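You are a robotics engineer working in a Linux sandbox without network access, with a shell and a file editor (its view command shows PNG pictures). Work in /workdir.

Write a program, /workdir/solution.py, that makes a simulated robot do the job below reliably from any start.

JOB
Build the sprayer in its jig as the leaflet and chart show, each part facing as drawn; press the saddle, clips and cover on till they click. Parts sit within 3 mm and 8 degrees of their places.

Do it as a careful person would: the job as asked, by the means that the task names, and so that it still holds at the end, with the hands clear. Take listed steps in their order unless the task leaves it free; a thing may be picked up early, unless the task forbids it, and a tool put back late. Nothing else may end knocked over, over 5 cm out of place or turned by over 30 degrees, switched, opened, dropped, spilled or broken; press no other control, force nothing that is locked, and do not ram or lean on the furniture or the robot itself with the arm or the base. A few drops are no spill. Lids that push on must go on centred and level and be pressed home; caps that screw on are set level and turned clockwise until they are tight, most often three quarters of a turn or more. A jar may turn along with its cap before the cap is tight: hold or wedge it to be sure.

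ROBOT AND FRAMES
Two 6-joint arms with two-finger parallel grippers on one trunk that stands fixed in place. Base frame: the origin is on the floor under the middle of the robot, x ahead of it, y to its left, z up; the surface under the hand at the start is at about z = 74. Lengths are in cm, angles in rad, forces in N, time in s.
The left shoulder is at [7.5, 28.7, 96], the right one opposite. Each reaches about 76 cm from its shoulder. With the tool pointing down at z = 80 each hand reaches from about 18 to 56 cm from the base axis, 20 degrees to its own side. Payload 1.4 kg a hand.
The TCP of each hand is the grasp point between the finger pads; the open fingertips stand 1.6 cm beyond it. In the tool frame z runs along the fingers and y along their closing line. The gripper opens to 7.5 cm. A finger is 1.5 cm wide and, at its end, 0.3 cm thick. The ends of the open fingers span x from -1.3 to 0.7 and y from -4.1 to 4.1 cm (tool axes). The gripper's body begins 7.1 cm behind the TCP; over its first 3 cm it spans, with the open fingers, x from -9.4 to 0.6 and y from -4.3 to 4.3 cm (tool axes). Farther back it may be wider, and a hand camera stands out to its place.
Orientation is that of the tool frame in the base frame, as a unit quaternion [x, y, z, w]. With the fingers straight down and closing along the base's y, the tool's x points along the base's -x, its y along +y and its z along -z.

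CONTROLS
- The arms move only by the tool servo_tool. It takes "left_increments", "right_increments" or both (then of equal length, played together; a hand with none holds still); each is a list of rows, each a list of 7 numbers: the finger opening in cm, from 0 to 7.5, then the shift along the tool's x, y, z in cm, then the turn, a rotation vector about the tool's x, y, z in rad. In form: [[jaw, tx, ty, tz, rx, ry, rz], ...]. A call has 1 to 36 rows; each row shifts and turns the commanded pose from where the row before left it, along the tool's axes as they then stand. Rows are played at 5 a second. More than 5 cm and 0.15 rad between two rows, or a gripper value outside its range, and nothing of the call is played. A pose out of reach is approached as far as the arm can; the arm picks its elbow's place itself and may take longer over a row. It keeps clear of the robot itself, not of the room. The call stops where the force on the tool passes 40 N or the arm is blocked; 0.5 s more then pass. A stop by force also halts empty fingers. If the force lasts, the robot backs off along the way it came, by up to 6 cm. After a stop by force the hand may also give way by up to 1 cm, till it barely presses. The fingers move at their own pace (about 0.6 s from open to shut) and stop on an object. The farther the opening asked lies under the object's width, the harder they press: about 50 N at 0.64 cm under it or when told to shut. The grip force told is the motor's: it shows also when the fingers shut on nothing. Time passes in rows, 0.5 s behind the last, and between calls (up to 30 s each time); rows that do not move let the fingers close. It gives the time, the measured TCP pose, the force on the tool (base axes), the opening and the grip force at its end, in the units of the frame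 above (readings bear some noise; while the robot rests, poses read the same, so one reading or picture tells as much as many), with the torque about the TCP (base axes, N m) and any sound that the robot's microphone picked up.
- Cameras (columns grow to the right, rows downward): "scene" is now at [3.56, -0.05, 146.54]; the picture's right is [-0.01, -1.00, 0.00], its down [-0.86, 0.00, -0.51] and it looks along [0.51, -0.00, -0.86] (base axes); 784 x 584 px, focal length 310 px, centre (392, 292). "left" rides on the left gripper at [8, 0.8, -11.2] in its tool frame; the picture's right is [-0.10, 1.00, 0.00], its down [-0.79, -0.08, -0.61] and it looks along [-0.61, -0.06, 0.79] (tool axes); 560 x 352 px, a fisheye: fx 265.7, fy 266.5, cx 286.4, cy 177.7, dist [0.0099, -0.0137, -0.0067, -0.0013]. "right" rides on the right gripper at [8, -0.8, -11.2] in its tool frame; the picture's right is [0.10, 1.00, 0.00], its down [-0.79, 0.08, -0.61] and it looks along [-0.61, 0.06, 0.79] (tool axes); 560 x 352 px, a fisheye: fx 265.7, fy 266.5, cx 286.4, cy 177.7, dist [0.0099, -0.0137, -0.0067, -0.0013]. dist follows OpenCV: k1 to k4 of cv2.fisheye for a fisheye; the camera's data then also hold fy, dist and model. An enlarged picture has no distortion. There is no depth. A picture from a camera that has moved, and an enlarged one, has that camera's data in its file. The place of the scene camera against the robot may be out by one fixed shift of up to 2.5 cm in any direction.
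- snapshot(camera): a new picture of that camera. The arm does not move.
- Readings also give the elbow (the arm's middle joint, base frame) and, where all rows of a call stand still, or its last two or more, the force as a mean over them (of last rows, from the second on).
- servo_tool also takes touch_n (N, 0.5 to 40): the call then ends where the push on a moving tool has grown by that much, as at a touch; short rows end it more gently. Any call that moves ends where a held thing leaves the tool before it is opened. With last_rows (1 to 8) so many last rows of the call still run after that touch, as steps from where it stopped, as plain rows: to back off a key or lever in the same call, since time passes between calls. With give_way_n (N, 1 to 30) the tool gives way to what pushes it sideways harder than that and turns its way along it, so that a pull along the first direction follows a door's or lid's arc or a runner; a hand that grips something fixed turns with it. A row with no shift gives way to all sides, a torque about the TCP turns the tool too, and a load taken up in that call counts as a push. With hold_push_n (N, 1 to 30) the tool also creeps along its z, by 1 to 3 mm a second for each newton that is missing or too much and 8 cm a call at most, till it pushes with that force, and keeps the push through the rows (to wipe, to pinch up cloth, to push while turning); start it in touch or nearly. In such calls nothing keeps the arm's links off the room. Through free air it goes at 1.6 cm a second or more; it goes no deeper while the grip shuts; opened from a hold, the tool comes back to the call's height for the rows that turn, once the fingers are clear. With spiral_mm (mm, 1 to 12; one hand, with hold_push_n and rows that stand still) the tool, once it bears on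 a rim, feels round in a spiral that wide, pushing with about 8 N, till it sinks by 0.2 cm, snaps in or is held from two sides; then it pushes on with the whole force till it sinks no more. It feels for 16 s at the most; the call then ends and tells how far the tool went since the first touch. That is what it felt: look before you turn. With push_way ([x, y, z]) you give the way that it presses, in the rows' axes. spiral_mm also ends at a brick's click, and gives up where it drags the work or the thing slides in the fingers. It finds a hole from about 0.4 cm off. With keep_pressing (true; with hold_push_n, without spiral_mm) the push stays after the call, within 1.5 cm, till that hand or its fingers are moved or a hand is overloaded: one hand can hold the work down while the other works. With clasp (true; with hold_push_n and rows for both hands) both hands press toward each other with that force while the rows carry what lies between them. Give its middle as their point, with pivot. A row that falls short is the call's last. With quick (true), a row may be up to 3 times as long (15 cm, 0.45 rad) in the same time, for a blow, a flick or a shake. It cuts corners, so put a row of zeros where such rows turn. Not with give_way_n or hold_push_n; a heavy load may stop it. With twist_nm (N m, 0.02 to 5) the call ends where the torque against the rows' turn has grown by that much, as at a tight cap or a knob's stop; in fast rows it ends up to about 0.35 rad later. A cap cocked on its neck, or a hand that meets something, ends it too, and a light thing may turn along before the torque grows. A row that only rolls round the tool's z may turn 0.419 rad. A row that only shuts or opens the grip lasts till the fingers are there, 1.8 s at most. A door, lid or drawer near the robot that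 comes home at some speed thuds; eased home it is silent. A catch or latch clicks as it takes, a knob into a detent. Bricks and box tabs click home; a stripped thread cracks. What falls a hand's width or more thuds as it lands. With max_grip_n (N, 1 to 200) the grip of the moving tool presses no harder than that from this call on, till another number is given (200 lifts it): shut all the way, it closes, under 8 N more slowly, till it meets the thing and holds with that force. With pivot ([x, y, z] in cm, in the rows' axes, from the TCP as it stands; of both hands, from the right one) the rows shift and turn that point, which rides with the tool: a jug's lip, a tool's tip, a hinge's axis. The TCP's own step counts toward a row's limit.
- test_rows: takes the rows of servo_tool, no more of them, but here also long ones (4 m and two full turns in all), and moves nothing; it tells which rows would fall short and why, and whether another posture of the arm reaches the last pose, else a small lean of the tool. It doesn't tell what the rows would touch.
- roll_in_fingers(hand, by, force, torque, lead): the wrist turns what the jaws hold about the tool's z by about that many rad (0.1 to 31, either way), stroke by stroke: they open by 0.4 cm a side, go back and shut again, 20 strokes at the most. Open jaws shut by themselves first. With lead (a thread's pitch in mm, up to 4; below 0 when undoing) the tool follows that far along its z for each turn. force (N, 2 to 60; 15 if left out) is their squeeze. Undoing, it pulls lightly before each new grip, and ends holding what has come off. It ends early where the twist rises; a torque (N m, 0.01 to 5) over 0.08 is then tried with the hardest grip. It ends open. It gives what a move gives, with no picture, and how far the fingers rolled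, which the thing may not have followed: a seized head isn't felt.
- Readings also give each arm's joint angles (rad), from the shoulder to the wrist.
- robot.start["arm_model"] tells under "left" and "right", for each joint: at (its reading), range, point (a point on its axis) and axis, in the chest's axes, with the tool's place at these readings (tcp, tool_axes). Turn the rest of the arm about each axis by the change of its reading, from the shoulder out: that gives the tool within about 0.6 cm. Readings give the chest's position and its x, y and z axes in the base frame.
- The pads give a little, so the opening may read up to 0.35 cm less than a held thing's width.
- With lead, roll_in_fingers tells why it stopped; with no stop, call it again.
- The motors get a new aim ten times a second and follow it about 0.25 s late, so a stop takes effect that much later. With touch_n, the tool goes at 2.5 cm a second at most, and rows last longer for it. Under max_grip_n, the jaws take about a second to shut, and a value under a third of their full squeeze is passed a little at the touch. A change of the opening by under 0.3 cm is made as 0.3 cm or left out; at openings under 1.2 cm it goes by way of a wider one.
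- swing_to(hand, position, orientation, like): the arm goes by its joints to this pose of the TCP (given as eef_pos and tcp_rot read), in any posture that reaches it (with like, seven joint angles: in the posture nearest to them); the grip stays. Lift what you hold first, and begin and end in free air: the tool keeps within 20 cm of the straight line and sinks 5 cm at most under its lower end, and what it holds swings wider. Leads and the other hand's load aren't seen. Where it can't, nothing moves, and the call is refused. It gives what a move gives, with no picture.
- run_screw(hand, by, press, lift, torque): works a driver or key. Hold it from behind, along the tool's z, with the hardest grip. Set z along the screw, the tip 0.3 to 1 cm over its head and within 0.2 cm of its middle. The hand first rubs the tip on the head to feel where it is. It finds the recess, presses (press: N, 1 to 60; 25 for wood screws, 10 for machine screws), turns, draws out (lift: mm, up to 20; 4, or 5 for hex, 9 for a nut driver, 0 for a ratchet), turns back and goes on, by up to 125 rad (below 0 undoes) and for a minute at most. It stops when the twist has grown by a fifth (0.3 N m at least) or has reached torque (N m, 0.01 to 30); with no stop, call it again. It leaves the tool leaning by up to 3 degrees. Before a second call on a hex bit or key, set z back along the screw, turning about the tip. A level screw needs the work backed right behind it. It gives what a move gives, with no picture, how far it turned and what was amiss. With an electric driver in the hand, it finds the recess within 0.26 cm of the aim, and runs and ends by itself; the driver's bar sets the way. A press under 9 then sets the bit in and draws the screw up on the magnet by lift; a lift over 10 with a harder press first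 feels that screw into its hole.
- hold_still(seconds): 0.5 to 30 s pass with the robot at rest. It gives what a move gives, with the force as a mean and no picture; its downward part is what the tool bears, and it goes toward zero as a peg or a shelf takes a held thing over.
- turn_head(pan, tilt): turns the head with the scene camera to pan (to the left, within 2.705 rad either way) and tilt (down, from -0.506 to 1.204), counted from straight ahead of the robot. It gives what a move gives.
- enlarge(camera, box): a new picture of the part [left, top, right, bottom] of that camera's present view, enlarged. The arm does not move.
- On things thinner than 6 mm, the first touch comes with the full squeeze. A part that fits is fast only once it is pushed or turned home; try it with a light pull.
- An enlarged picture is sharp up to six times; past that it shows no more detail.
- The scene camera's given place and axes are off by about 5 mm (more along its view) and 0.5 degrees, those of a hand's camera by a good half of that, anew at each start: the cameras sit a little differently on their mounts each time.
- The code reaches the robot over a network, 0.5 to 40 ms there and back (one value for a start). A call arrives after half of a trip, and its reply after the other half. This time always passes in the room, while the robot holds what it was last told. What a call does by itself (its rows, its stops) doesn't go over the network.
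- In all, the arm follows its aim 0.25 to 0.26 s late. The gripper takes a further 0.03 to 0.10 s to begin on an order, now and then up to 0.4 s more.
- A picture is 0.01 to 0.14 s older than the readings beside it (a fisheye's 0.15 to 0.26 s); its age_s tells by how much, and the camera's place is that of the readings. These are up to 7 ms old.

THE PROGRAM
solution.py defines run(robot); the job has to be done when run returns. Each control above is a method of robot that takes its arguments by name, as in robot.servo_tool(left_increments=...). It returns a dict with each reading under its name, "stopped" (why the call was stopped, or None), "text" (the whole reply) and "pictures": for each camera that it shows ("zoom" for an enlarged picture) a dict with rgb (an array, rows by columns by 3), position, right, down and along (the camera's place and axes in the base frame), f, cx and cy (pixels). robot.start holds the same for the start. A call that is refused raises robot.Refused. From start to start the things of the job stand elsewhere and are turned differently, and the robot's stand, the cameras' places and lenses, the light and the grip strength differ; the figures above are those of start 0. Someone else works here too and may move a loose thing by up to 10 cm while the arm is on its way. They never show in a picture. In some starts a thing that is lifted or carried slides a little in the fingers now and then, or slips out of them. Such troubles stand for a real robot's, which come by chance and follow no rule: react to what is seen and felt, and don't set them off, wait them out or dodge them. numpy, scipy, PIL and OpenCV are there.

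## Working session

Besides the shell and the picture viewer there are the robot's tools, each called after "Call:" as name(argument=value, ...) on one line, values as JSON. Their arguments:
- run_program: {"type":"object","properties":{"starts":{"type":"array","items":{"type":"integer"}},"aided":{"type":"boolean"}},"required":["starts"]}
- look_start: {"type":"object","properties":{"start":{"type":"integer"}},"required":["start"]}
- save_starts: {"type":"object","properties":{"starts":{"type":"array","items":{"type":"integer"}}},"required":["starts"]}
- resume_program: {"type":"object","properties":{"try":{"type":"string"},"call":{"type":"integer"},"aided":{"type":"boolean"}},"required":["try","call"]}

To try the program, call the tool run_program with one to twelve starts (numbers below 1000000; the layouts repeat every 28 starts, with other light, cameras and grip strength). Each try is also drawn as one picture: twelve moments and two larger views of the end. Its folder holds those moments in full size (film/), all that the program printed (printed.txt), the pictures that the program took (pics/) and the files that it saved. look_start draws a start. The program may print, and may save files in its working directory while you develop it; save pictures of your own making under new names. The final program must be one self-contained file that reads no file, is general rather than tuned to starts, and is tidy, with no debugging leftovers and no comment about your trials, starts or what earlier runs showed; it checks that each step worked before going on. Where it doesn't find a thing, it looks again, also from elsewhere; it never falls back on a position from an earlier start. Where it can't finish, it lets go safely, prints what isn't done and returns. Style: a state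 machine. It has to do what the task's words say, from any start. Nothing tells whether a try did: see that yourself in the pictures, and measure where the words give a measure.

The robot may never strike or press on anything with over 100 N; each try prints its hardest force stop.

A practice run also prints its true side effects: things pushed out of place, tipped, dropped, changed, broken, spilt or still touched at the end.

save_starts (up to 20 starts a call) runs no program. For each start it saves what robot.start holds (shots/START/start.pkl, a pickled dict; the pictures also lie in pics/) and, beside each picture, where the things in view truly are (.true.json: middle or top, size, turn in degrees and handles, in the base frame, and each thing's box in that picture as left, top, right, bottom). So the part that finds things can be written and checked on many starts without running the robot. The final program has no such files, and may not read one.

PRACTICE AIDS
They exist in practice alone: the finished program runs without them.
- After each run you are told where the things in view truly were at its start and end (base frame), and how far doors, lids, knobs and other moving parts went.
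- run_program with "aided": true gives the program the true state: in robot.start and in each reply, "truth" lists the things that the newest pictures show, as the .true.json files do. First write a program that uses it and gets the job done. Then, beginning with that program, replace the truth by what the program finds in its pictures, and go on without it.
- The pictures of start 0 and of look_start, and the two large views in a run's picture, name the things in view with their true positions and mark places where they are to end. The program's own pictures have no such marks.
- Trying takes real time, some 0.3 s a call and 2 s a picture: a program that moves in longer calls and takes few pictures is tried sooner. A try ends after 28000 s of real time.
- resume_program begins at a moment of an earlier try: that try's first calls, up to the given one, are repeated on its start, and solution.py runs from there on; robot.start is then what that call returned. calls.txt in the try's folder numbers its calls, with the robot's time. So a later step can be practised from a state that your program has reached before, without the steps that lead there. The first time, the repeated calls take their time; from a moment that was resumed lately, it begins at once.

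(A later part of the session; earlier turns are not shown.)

```bash
cd /workdir; cat src/f_finder.py
```

```text
# ---------------------------------------------------------------- height maps

class Relief:
    """The height of some things over a grid in the base frame."""
    CELL = 0.1
    LOW, HIGH = np.array([10.0, -80.0]), np.array([95.0, 80.0])

    def __init__(self, things=()):
        self.height = np.full(np.round((self.HIGH - self.LOW) / self.CELL).astype(int), TABLE_Z, np.float32)
        self.grown = {}
        for solid, T in things:
            for piece in solid.pieces:
                self.add(piece, T)

    def add(self, piece, T):
        corners = apply(T, piece.corners)
        low, high = self.cells(corners.min(0)), self.cells(corners.max(0)) + 1
        x, y = ((np.arange(low[i], high[i]) * self.CELL + self.LOW[i]).astype(np.float32) for i in (0, 1))
        normals = piece.normals @ T[:3, :3].T
        top, bottom = corners[:, 2].max(), -1e3
        for (a, b, c), d in zip(normals.tolist(), (piece.offsets + normals @ T[:3, 3] + 0.02).tolist()):
            level = (d - a * x[:, None] - b * y) / (c if abs(c) > 1e-3 else math.copysign(1e-3, c))
            top, bottom = (top, np.maximum(bottom, level)) if math.copysign(1, c) < 0 else (np.minimum(top, level), bottom)
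        patch = self.height[low[0]:high[0], low[1]:high[1]]
        np.maximum(patch, np.where(top >= bottom, top, 0), out=patch)

    def cells(self, points):
        index = np.rint((points[..., :2] - self.LOW) / self.CELL).astype(int)
        return np.clip(index, 0, np.array(self.height.shape) - 1)

    def under(self, points, margin=0.0):
        """The greatest height within a margin of each point; the least, for a margin below zero."""
        if margin and margin not in self.grown:
            side = 2 * round(abs(margin) / self.CELL) + 1
            shape = cv2.getStructuringElement(cv2.MORPH_ELLIPSE if side < 16 else cv2.MORPH_RECT, (side, side))
            self.grown[margin] = (cv2.dilate if margin > 0 else cv2.erode)(self.height, shape)
        index = self.cells(points)
        return self.grown.get(margin, self.height)[index[..., 0], index[..., 1]]

    def sunk(self, points, margin=0.0):
        """How deep the deepest of each set of points lies under the surface."""
        return (self.under(points, margin) - points[..., 2]).max(-1)


# ---------------------------------------------------------------- finding the large things

class Plan:
    """A view redrawn as a map of the table's top."""
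    CELL = 0.4

    def __init__(self, view, level=TABLE_Z + 0.8):
        self.x, self.y = (np.arange(Relief.LOW[i], Relief.HIGH[i], self.CELL) for i in (0, 1))
        self.view, self.level = view, level
        points = np.stack([*np.meshgrid(self.x, self.y, indexing='ij'), np.full((len(self.x), len(self.y)), level)], -1)
        small = view.whole(5.5)
        pixels = small.project(points)
        self.seen = small.shows(pixels, 0)
        self.colours = small.colours(pixels)
        u, v = chroma(self.colours)
        self.table = self.seen & (likeness(self.colours, PAINT['table']) > 0.3) & (v > 0.12)
        self.plain = (self.seen & (np.hypot(u, v) < 0.22) & (self.colours.mean(2) > 0.16)).astype(np.float32)

    def cells(self, points):
        return (points[..., :2] - Relief.LOW) / self.CELL

    def cover(self, mask, solid, T, value=1):
        """Paints what a thing hides of the map."""
        for piece in solid.pieces:
            flat = self.cells(self.view.on_level(self.view.project(apply(T, piece.corners)), self.level))
            cv2.fillConvexPoly(mask, cv2.convexHull(np.rint(flat[:, ::-1] * 8).astype(np.int32)), value, shift=3)
        return mask

    def guesses(self, solid, z, yaws, taken, count):
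        """The poses, best first, in which a solid's outline fits a plain patch that is not yet taken."""
        half = math.ceil(np.linalg.norm(solid.corners[:, :2], axis=1).max() / self.CELL) + 5
        evidence = np.where(taken, 0, np.where(self.table, -1, self.plain)).astype(np.float32)
        body = np.where(taken, -1, evidence).astype(np.float32)
        upright = np.zeros((2 * half + 1, 2 * half + 1), np.float32)
        for piece in solid.pieces:
            flat = np.rint((piece.corners[:, 1::-1] / self.CELL + half) * 8).astype(np.int32)
            cv2.fillConvexPoly(upright, cv2.convexHull(flat), 1, shift=3)
        found = []
        for yaw in yaws:
            inside = cv2.warpAffine(upright, cv2.getRotationMatrix2D((half, half), yaw / DEG, 1), upright.shape)
            border = cv2.dilate(inside, np.ones((7, 7))) - inside
            score = (cv2.filter2D(body, -1, inside / inside.sum()) - cv2.filter2D(evidence, -1, border / border.sum()))
            for _ in range(2):
                i, j = np.unravel_index(score.argmax(), score.shape)
                found.append((score[i, j], pose(rz(yaw), (self.x[i], self.y[j], z))))
                score[max(0, i - 20):i + 20, max(0, j - 20):j + 20] = -9
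        chosen = []
        for score, T in sorted(found, key=lambda f: -f[0]):
            if score > 0.6 and all(norm(T[:3, 3] - S[:3, 3]) > 4 or T[:3, 0] @ S[:3, 0] < 0.95 for S in chosen):
                chosen.append(T)
        return chosen[:count]

    def find(self, solid, z, yaws, taken, others, info):
        """Fits, best first, of a large thing that lies on the table."""
        fits = []
        for T in self.guesses(solid, z, yaws, taken, 4):
            view = self.view.around(apply(T, solid.middle), solid.radius + 3)
            view.others = others
            rough = fit_pose(solid, T, [view], info, reach=0.8, search=2.5, most=350)
            fits.append(fit_pose(solid, rough.T, [view], info, reach=0.3, mean=T, most=500))
        return sorted(fits, key=lambda fit: -fit.score)


# ---------------------------------------------------------------- finding the small parts

def spots(view, paint, where):
    """The places, clearest first, at which a view of about 10 pixels a cm shows a patch of this paint."""
    mask = (likeness(view.smooth(0.8), paint) > 0.55).astype(np.float32)
    share = cv2.GaussianBlur(mask, (0, 0), 4.5) + 0.2 * cv2.GaussianBlur(mask, (0, 0), 12)
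    rows, columns = np.nonzero((share > 0.2) & (share == cv2.dilate(share, np.ones((15, 15)))))
    order = np.argsort(-share[rows, columns])
    points = view.on_level(np.c_[columns, rows][order], TABLE_Z + 1.3)
    return points[where(points)]


class Patch:
    """A small picture of a place, and how much better than the background each paint explains it."""

    def __init__(self, kind, view, point, span=2.0):
        self.kind, self.solid = kind, kind.solid
        self.view = view = view.around(point, span * kind.reach + 0.3, 88)
        self.rays = view.rays(view.pixels())
        _, behind, _ = cast(view.others, view.T[:3, 3], self.rays.reshape(-1, 3))
        behind, colours = behind.reshape(88, 88), view.smooth(0.4)
        explained = np.zeros((88, 88), np.float32)
        for paint in np.unique(behind):
            explained[behind == paint] = likeness(colours[behind == paint], paint)
        self.likes = {paint: likeness(colours, paint).astype(np.float32)
                      for paint in set(self.solid.paints) - {PAINT['any']}}
        self.gains = {paint: np.log((0.08 + like) / (0.08 + 0.8 * explained)) for paint, like in self.likes.items()}
        self.spare = self.likes[kind.paint] * (1 - explained)
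        self.likes[kind.paint] *= 1 - 0.5 * explained

    def paints(self, T, rays):
        return cast([(self.solid, T)], self.view.T[:3, 3], rays.reshape(-1, 3))[1].reshape(rays.shape[:2])

    def slide(self, T):
        """The evidence for a pose when it is shifted to where it fits best, and the shifted pose."""
        middle = self.view.on_level(np.full(2, 43.5), T[2, 3])
        paints = self.paints(pose(T[:3, :3], middle), self.rays[22:66, 22:66])
        score = sum(cv2.matchTemplate(gain, (paints == paint).astype(np.float32), cv2.TM_CCORR)
                    for paint, gain in self.gains.items())
        row, column = np.unravel_index(score.argmax(), score.shape)
        return score[row, column], pose(T[:3, :3], self.view.on_level(np.array([column, row]) + 21.5, T[2, 3]))

    def judge(self, T):
        """The evidence for a pose, and from 0 to 1 how well the colours fit with none left over round it."""
        paints = self.paints(T, self.rays)
        masks = {paint: paints == paint for paint in self.likes if (paints == paint).any()}
        if not masks:
            return 0.0, 0.0
        inside = (paints > 0).astype(np.uint8)
        border = cv2.dilate(inside, np.ones((13, 13))) > cv2.dilate(inside, np.ones((3, 3)))
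        share = np.average([self.likes[paint][mask].mean() for paint, mask in masks.items()],
                           weights=[mask.sum() ** 0.7 for mask in masks.values()])
        return (sum(self.gains[paint][mask].sum() for paint, mask in masks.items()),
                share * max(0.0, 1 - 1.5 * self.spare[border].mean()))

    def likely_poses(self, ground, count):
        """The best few poses that differ clearly, each also leaned where that helps."""
        floor = ground.under(self.view.on_level(np.full(2, 43.5), TABLE_Z + 1.5))
        trials = [self.slide(shifted(T, floor * EZ)) for T in self.kind.ways_to_lie()]
        trials.sort(key=lambda trial: -trial[0] * (1 + 0.04 * (trial[1][2, 2] > 0.7)))
        chosen = []
        for score, T in trials:
            if len(chosen) < count and score > max(30, 0.65 * trials[0][0]):
                if all(self.kind.apart(T, other)[1] > 0.7 for _, other in chosen):
                    chosen.append((score, T))
        for score, T in chosen:
            leaned = T
            for angle in (0.35, 0.2, 0.2):
                turned = [self.slide(pose(turn(way * angle * axis) @ leaned[:3, :3], T[:3, 3]))
                          for axis in np.eye(3) for way in (-1, 1)]
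                score, leaned = max(turned + [(score, leaned)], key=lambda trial: trial[0])
            yield [T, leaned] if self.kind.levelled(leaned)[1] > 0.1 else [T]


def settled(solid, T, eye, ground):
    """The pose moved along the line of sight till the solid rests on the ground."""
    ray = unit(T[:3, 3] - eye)
    for _ in range(3):
        T = shifted(T, ray * ground.sunk(apply(T, solid.corners), -0.4) / ray[2])
    return T


Sighting = namedtuple('Sighting', 'quality T')
FLIPS = pose([np.eye(3), rz(np.pi), rx(np.pi), ry(np.pi)])


def resting_fit(kind, T, view, ground, height_error, search=0.0):
    """The part's pose near T, lying flat unless it clearly leans, and how well its edges fit."""
    solid, eye = kind.solid, view.T[:3, 3]
    T = settled(solid, T, eye, ground)
    free = fit_pose(solid, T, [view], spread((0.6, 0.6, 0.2 + height_error), 0.2), 0.35, search=search, most=300)
    T, lean = kind.levelled(free.T)
    if lean > 0.3:
        sunk = ground.sunk(apply(free.T, solid.corners), -0.4) > 0.3
        return free._replace(T=settled(solid, free.T, eye, ground)) if sunk else free
    flat = fit_pose(solid, settled(solid, T, eye, ground), [view],
                    spread((0.4, 0.4, height_error), (0.006, 0.006, 0.2)), 0.2, most=300)
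    return flat if flat.score > free.score - 0.07 or lean < 0.06 else free


def faced(kind, T, views):
    """The pose T; for the jet, turned end for end if the views show its nose at the other end."""
    if kind is not JET:
        return T
    patches, rated = [Patch(kind, view, T[:3, 3], 1.3) for view in views], []
    for start in (T, T @ FLIPS[1]):
        fit = fit_pose(kind.solid, start, views, spread(0.15, 0.03), 0.35, search=0.3)
        rated.append(fit.count * (fit.score - 0.35) + sum(patch.judge(fit.T)[0] for patch in patches) / 140)
    note('faced', rated[0] - rated[1])  #dev
    return T @ FLIPS[1] if rated[1] > rated[0] + 0.4 else T


def sight(kind, view, point, ground, height_error, expected=None):
    """The best explanation of what lies at a point as a part of this kind; in doubt it lies upright, or as expected.

    A part is only expected in a near view, where its edges tell more than its colours.
    """
    close, edge_share = view.around(point, 2 * kind.reach + 1), 0.4 if expected is None else 0.8
    fits = [] if expected is None else [resting_fit(kind, expected, close, ground, height_error, 0.8)]
    for rank, poses in enumerate(Patch(kind, view, point).likely_poses(ground, 8)):
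        fits += [resting_fit(kind, T, close, ground, height_error) for T in poses]
        if rank > 1 and max(fit.score for fit in fits) > max(0.5, edge_share):
            break
    if not fits:
        return Sighting(0.0, None)
    best = max(fits, key=lambda fit: fit.score)
    fits += [best._replace(T=best.T @ flip) for flip in FLIPS[1:] if kind.thin]
    patch = Patch(kind, view, best.T[:3, 3], 1.3)
    rated = []
    for fit in fits:
        evidence, agreement = patch.judge(fit.T)
        bias = (1 + 0.04 * (fit.T[2, 2] > 0.7)) * (1 - 0.03 * (kind.levelled(fit.T)[1] > 0.1))
        bias *= 1 + 0.08 * (expected is not None and kind.apart(fit.T, expected)[1] < 0.3)
        rated.append((max(evidence, 0) * (1 - edge_share * (1 - fit.score)) * bias, Sighting(fit.score * agreement, fit.T)))
    return max(rated, key=lambda entry: entry[0])[1]


def find_parts(kinds, view, ground, where, known, ghosts, slots):
    """The best sighting for each of these kinds, no two in one place; None where there is none.

    ghosts are the kinds and places of sightings that did not hold up; the like of them counts for less.
    slots are the poses in which the kitting boards can hold some kinds; these are looked at, too.
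    """
    sightings, small = [], view.whole(10.5)
    for kind in dict.fromkeys(kinds):
        points = spots(small, kind.paint, where)[:40]
        ranked = sorted(((Patch(kind, view, point).spare[32:56, 32:56].mean(), point) for point in points),
                        key=lambda entry: -entry[0])
        tried, seen = [], []
        if kind in slots and view.shows(view.project(slots[kind][:3, 3]), 30):
            quality, T = sight(kind, view, slots[kind][:3, 3], ground, 0.05, slots[kind])
            seen.append(Sighting(quality * (1 + 0.5 * (kind.apart(T, slots[kind])[0] < 0.8)), T))
        for spare, point in ranked:
            if spare > 0.02 and len(tried) < 7 and all(norm(point - p) > 0.6 * kind.solid.radius for p in tried):
                tried.append(point)
                seen.append(sight(kind, view, point, ground, 0.05))
        for quality, T in seen:
            refuted = sum(other is kind and norm(place - T[:3, 3]) < 1.5 for other, place in ghosts) if quality else 0
            sightings.append((kind, Sighting(quality * 0.6 ** refuted, T)))
    found, taken = [None] * len(kinds), list(known)
    for kind, (quality, T) in sorted(sightings, key=lambda s: -s[1].quality):
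        free = [i for i, other in enumerate(kinds) if other is kind and found[i] is None]
        if free and quality > 0.15 and not any(overlap(kind.solid, T, *other) for other in taken):
            found[free[0]] = Sighting(quality, T)
            taken.append((kind.solid, T))
    return found


def overlap(a, A, b, B):
    """Whether two small solids would be in one place."""
    def inside(solid, T, other, S):
        points = apply(inv(S) @ T, np.vstack([solid.middles, (solid.corners + solid.middle) / 2]))
        return (((points > other.lo - 0.1) & (points < other.hi + 0.1)).all(1)).mean() > 0.25
    return inside(a, A, b, B) or inside(b, B, a, A)
```

```bash
cd /workdir; cat src/i_hand.py
```

```text
# ---------------------------------------------------------------- moving an arm and looking with its camera

# For each joint: its backlash, how far its friction lets it trail its command, and its stiffness in N cm.
PLAY = np.array([0.002, 0, 0, 0, 0.002, 0])
TRAIL = np.array([0.002, 0.0065, 0.005, 0.004, 0.004, 0.003])
STIFFNESS = np.array([8000, 8000, 8000, 1000, 1000, 1000])
LEANS = np.array([moved(pose(), np.r_[0, 0, 0, angle * DEG * unit(axis)], 0.8 * EZ)
                  for angle in range(8) for axis in itertools.product((0, -1, 1), repeat=3) if any(axis)])


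class Stopped(Exception):
    """A move did not run to its end."""


class Arm:
    """One arm. Its poses are corrected by the calibration, and near the work by a bias that the camera measures."""

    def __init__(self, robot, name):
        self.robot, self.name, self.side = robot, name, SIDES[name]
        self.offsets, self.mount, self.bias = np.zeros(6), camera_mount(self.side), pose()
        lens = robot.start['pictures'][name]
        self.lens = lens['f'], np.array([lens['cx'], lens['cy']]), np.array(lens['rgb'].shape[1::-1])
        self.links = None
        self.read(robot.start)
        self.command = self.motors
        self.jaw, self.parked, self.clicks = WIDE_OPEN, False, 0

    def read(self, reply):
        """Takes the joint angles, refined by the finer reading of the tool's place."""
        angles = np.delete(reply[self.name + '_joint angles'], 2)
        place = np.array(reply[self.name + '_eef_pos'])
        J = jacobian(self.side, angles, place)[:3]
        miss = place - forward(self.side, angles)[:3, 3]
        self.motors = angles + J.T @ np.linalg.solve(J @ J.T + 200 * np.eye(3), miss)
        self.links = self.motors if self.links is None else np.clip(self.links, self.motors - PLAY, self.motors + PLAY)
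        self.gap, self.force = reply[self.name + '_finger_gap'], np.array(reply[self.name + '_contact_force'])

    @property
    def joints(self):
        return self.links + sag(self.side, self.links) + self.offsets

    @property
    def T(self):
        return self.bias @ forward(self.side, self.joints)

    def send(self, rows, **options):
        for first in range(0, len(rows), 36):
            reply = self.robot.servo_tool(**{self.name + '_increments': rows[first:first + 36]}, **options)
            self.read(reply)
            self.clicks += len(re.findall('snap|click', str(reply.get('heard'))))
            note_reply(reply)  #dev
            if reply['stopped'] or 'out of reach' in reply['text']:
                self.command = self.motors
                raise Stopped(reply['stopped'])

    def resume(self):
        """After a stop, lets the arm and the fingers come to rest."""
        self.send([[self.jaw] + [0.0] * 6] * 4)
        self.command = self.motors

    def play(self, commands, pace, rest=1):
        """Commands the motors through these angles, easing in and out, at up to pace cm a row."""
        commands = np.vstack([self.command, np.clip(commands, JOINT_LO + 0.03, JOINT_HI - 0.03)])
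        tools = forward(self.side, commands)
        cost = [max(norm(step[:3, 3]) / pace, norm(rotvec(step)) / min(0.12, 0.06 * pace), 1e-6)
                for step in inv(tools[:-1]) @ tools[1:]]
        marks, count = np.r_[0, np.cumsum(cost)], math.ceil(sum(cost))
        speeds = np.r_[0.3, 0.7, np.ones(count - 2), 0.7, 0.3] if count > 1 else np.ones(1)
        times = np.r_[0, np.cumsum(speeds)] * marks[-1] / speeds.sum()
        tools = forward(self.side, np.stack([np.interp(times, marks, angles) for angles in commands.T], 1))
        rows = [[self.jaw, *step[:3, 3].tolist(), *rotvec(step).tolist()] for step in inv(tools[:-1]) @ tools[1:]]
        self.command, self.parked = commands[-1], False
        self.send(rows + [[self.jaw] + [0.0] * 6] * rest)

    def follow(self, waypoints, pace, learn=0.0):
        """Moves the joints through these angles; each first takes up its backlash and its friction.

        In free air, a share of what they miss is learnt as an error in where their command is believed to be.
        """
        lead = self.motors - self.links + np.clip(self.command - self.motors, -TRAIL, TRAIL)
        commands, last = [], self.links
        for links in waypoints - self.offsets - sag(self.side, waypoints - self.offsets):
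            lead = np.where(np.abs(links - last) > 2e-4, np.sign(links - last) * (TRAIL + 0.8 * PLAY), lead)
            commands += [last + lead] * (not commands) + [links + lead]
            last = links
        self.play(commands, pace)
        self.command = self.command - learn * np.clip(last - self.links, -0.008, 0.008)

    def attainable(self, goal):
        """The goal, leaned about the fingertips as little as it takes for the arm to reach it."""
        tools = goal @ LEANS
        return tools[reachable(self.side, inv(self.bias) @ tools).argmax()]

    def relax(self):
        """Takes back whatever push the command still has."""
        self.play([self.motors + np.clip(self.command - self.motors, -TRAIL, TRAIL)], 1.0, 0)

    def line(self, goal, pace=1.2, learn=0.0):
        """Moves the tool in a straight line."""
        start, goal = self.T, self.attainable(goal)
        tools = np.array([blend(start, goal, f) for f in np.linspace(0, 1, 2 + int(norm((goal - start)[:3, 3])))[1:]])
        self.follow(inverse(self.side, inv(self.bias) @ tools)[0], pace, learn)

    def wrist_turn(self, shift, yaw=0.0):
        """The turn of the last three joints that shifts the tool over the table and turns it about the vertical."""
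        J = jacobian(self.side, self.joints, self.T[:3, 3])[[0, 1, 5], 3:] * [[1], [1], [8]]
        return np.r_[0, 0, 0, np.linalg.solve(J.T @ J + 2 * np.eye(3), J.T @ [shift[0], shift[1], 8 * yaw])]

    def steer(self, goal, within, learn=0.0):
        """Turns the wrist till the tool is over the goal, unless it is already; tells whether it was."""
        error = twist_between(self.T, goal, self.T[:3, 3])
        there = norm(error[:2]) < within and abs(error[5]) < within / 6
        if not there:
            self.follow((self.joints + self.wrist_turn(error, error[5]))[None], 1.0, learn)
        return there

    def settle(self, goal, within=0.05, height=0.15):
        """Corrects the tool's place till it is at the goal; the last bit is left to the wrist."""
        goal = self.attainable(goal)
        for _ in range(5):
            error = twist_between(self.T, goal, goal[:3, 3])
            if abs(error[2]) > height or norm(error[:2]) > 0.35 or norm(error[3:5]) > 0.025:
                self.line(goal, learn=0.4)
            elif self.steer(goal, within, 0.6):
                return

    def reach(self, goal, within=0.05, height=0.15):
        self.line(goal)
        self.settle(goal, within, height)

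    def travel(self, goal, relief, load=np.zeros((0, 3)), clearance=2.0):
        """Swings to a pose by the joints, lifting the hand and its load over what stands in the way."""
        self.bias = pose()
        goal = self.attainable(goal)
        fingers = [finger_cloud(gap, 0, FINGER_CORNERS) for gap in (self.gap, self.jaw)]
        cloud = np.vstack([BODY_POINTS[self.side], *fingers, load])
        share = np.linspace(0, 1, 61)[:, None]
        direct = forward(self.side, self.joints + share * (inverse(self.side, goal)[0] - self.joints))
        inward = unit((shoulder(self.side) - direct[:, :3, 3]) * (1, 1, 0)) * np.sin(np.pi * share)
        routes = []
        for pull in (0, 5, 10, 15):
            tools = shifted(direct, pull * inward)
            lift = np.maximum(0, relief.sunk(apply(tools, cloud), 1.2) + clearance)
            routes.append((lift.max() + 0.2 * pull, tools, lift))
        _, tools, lift = min(routes, key=lambda route: route[0])
        height = np.pad(tools[:, 2, 3] + lift, 1, 'edge')
        height = np.max([height[:-2], height[1:-1], height[2:]], 0)
        tools[:, 2, 3] = np.minimum(np.maximum.accumulate(height), np.maximum.accumulate(height[::-1])[::-1])
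        self.follow(inverse(self.side, np.concatenate([tools, [goal]]))[0], 3.0 if len(load) else 4.2, 0.3)
        if norm((self.T - goal)[:3, 3]) > 1.0:
            note('TRAVEL MISS', (self.T - goal)[:3, 3])  #dev
            self.resume()

    def park(self, relief):
        """Moves the hand out of the other's way and out of the scene camera's view."""
        if not self.parked:
            self.travel(pose(DOWN, (24, 58 * self.side, 100)), relief, clearance=4.0)
            self.parked = True

    def set_jaw(self, opening, force=None):
        self.jaw = float(np.clip(opening, 0, WIDE_OPEN))
        self.send([[self.jaw] + [0.0] * 6] * 3, **({'max_grip_n': force} if force else {}))

    def push(self, force, point, pace=0.8):
        """Sets the command as far beyond the present one as it takes to press on a point with this force."""
        torques = jacobian(self.side, self.joints, point)[:3].T @ force
        self.play(self.command + np.linspace(0, 1, 5)[1:, None] * torques / STIFFNESS, pace, 2)

    def press(self, point, force):
        """Presses down on a point with this force; tells whether something clicked.

        The soft joints leave the tool so far behind its command that the robot may call the arm blocked.
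        """
        touching, self.clicks = self.command, 0
        try:
            self.push(-force * EZ, point, min(force / 4, 4.5))
            note('push', force, (self.T[:3, 3] - point), self.force, self.clicks)  #dev
        except Stopped:
            self.resume()
        self.play([touching], 1.5)
        return self.clicks > 0

    def correct(self, change, view):
        """Takes it that the hand, and the view that it has just taken, truly lie changed by so much."""
        self.bias, view.T = change @ self.bias, change @ view.T
        view.others[-1] = self.hand()

    def hand(self):
        return hand_solid(max(self.gap, 0)), self.T

    def camera(self):
        return self.T @ self.mount

    def look(self, point, radius, others):
        """An enlarged view of what lies within a radius of a point, with the things known to be in it."""
        to = apply(inv(self.camera()), point)
        f, centre, size = self.lens
        half = np.array([f * min(0.62, math.atan(radius / norm(to))), 10])
        centre = np.clip(centre + f * angle_between(to, EZ) * unit(to[:2]), half, size - half)
        box = np.rint(np.r_[centre - half, centre + half]).astype(int).tolist()
        view = View.of(self.robot.enlarge(camera=self.name, box=box)['pictures']['zoom'])
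        view.T, view.others = self.camera(), others + [self.hand()]
        return view


# ---------------------------------------------------------------- calibration

Glimpse = namedtuple('Glimpse', 'arm links whiten camera')


class Calibration:
    """Finds the joints' offsets, the cameras' mounts and the jig's place from views of the jig and the fingers."""
    POSTURES = [(15, 0, 0, 12), (5, 0, 55, 11), (20, 0, -60, 10), (35, 0, 10, 8), (0, 18, -35, 8), (25, -15, 85, 8),
                (30, 15, -90, 8), (-10, -15, 15, 8), (25, 0, 35, 9), (25, 0, -30, 9), (40, 0, 60, 9), (40, 0, -60, 9)]
    JIG_SCALE = 0.993
    DOUBT = np.r_[np.tile(np.repeat([0.035, 0.25, 0.006], [6, 3, 3]), 2), 2.0, 2.0, 0.015]

    def __init__(self, arms, bench):
        self.arms, self.bench, self.first_guess = arms, bench, bench.jig
        self.jig_views, self.finger_views = [], []
        self.unknowns = np.zeros(len(self.DOUBT))

    def viewpoints(self, arm):
        """Poses over the jig, turned many ways, from which the hand's camera looks at it."""
        for tilt, roll, yaw, height in self.POSTURES:
            middle = self.bench.jig[:3, 3]
            heading = math.atan2(*(middle - shoulder(arm.side))[1::-1])
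            rot = rz(heading) @ ry(-tilt * DEG) @ rx(arm.side * roll * DEG) @ rz(arm.side * yaw * DEG) @ DOWN
            camera = pose(rot, height * EZ) @ camera_mount(arm.side)
            aim = camera[:3, 3] - camera[:3, 2] * camera[2, 3] / camera[2, 2]
            T = pose(rot, middle - 0.7 * aim + height * EZ)
            q, slack = inverse(arm.side, T)
            if slack > 1.5 and np.minimum(q - JOINT_LO, JOINT_HI - q).min() > 0.12:
                yield T

    def observe(self, arm):
        """Measures the jig and the fingers from where the arm stands; tells whether the jig was found."""
        jig = self.bench.jig
        view = arm.look(jig[:3, 3], 15, [(TABLE, pose()), (JIG, jig)])
        hand, view.others = view.others[2], [view.others[0], view.others[2]]
        small, tcp = view.cut(np.zeros(2), view.size, 0.5), arm.T[:3, 3]
        fit = fit_pose(JIG, jig, [small], spread(2.5, 0.08), reach=1.5, pivot=tcp, search=3.5, most=400)
        for reach, picture in ((0.6, small), (0.2, view)):
            fit = fit_pose(JIG, fit.T, [picture], spread(2.5, 0.08), reach=reach, pivot=tcp)
        if fit.score < 0.45:
            return False
        links, camera = arm.joints - arm.offsets, inv(fit.T) @ view.T
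        camera[:3, 3] *= self.JIG_SCALE
        self.jig_views.append(Glimpse(arm, links, self.whitener(fit, 0.05, 0.002), camera))
        view.others = [(TABLE, pose()), (JIG, fit.T)]
        fit = fit_pose(*hand, [view], spread(0.4, 0.02), reach=0.25, pivot=tcp, search=0.6)
        if fit.score > 0.5 and fit.count > 20:
            self.finger_views.append(Glimpse(arm, links, self.whitener(fit, 0.1, 0.03), inv(fit.T) @ view.T))
        self.solve()
        return True

    @staticmethod
    def whitener(fit, shift, rot):
        return np.linalg.inv(np.linalg.cholesky(np.linalg.inv(fit.info) + np.linalg.inv(spread(shift, rot))))

    def adopt(self, unknowns):
        for arm, own in zip(self.arms.values(), unknowns[:24].reshape(2, 12)):
            arm.offsets, arm.mount = own[:6], camera_mount(arm.side) @ pose(turn(own[9:]), own[6:9])
        self.bench.jig = moved(self.first_guess, np.r_[unknowns[24:26], 0, 0, 0, unknowns[26]], self.first_guess[:3, 3])

    def misfits(self, unknowns):
        self.adopt(unknowns)
        rows = []
        for views in (self.jig_views, self.finger_views):
            for arm, links, whiten, camera in views:
                tool = forward(arm.side, links + arm.offsets)
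                seen = (self.bench.jig if views is self.jig_views else tool) @ camera
                rows.append(whiten @ twist_between(tool @ arm.mount, seen, tool[:3, 3]))
        return np.array(rows)

    def solve(self):
        weights = 1.0
        for _ in range(3):
            misfits = self.misfits(self.unknowns)
            slopes = np.stack([((self.misfits(self.unknowns + 0.01 * step) - misfits) * weights).ravel() / 0.01
                               for step in np.diag(self.DOUBT)], 1)
            change = np.linalg.solve(slopes.T @ slopes + np.eye(len(self.DOUBT)),
                                     -slopes.T @ (misfits * weights).ravel() - self.unknowns / self.DOUBT)
            self.unknowns = self.unknowns + change * self.DOUBT
            weights = 1 / np.sqrt(1 + (self.misfits(self.unknowns) ** 2).sum(1, keepdims=True) / 25)
```

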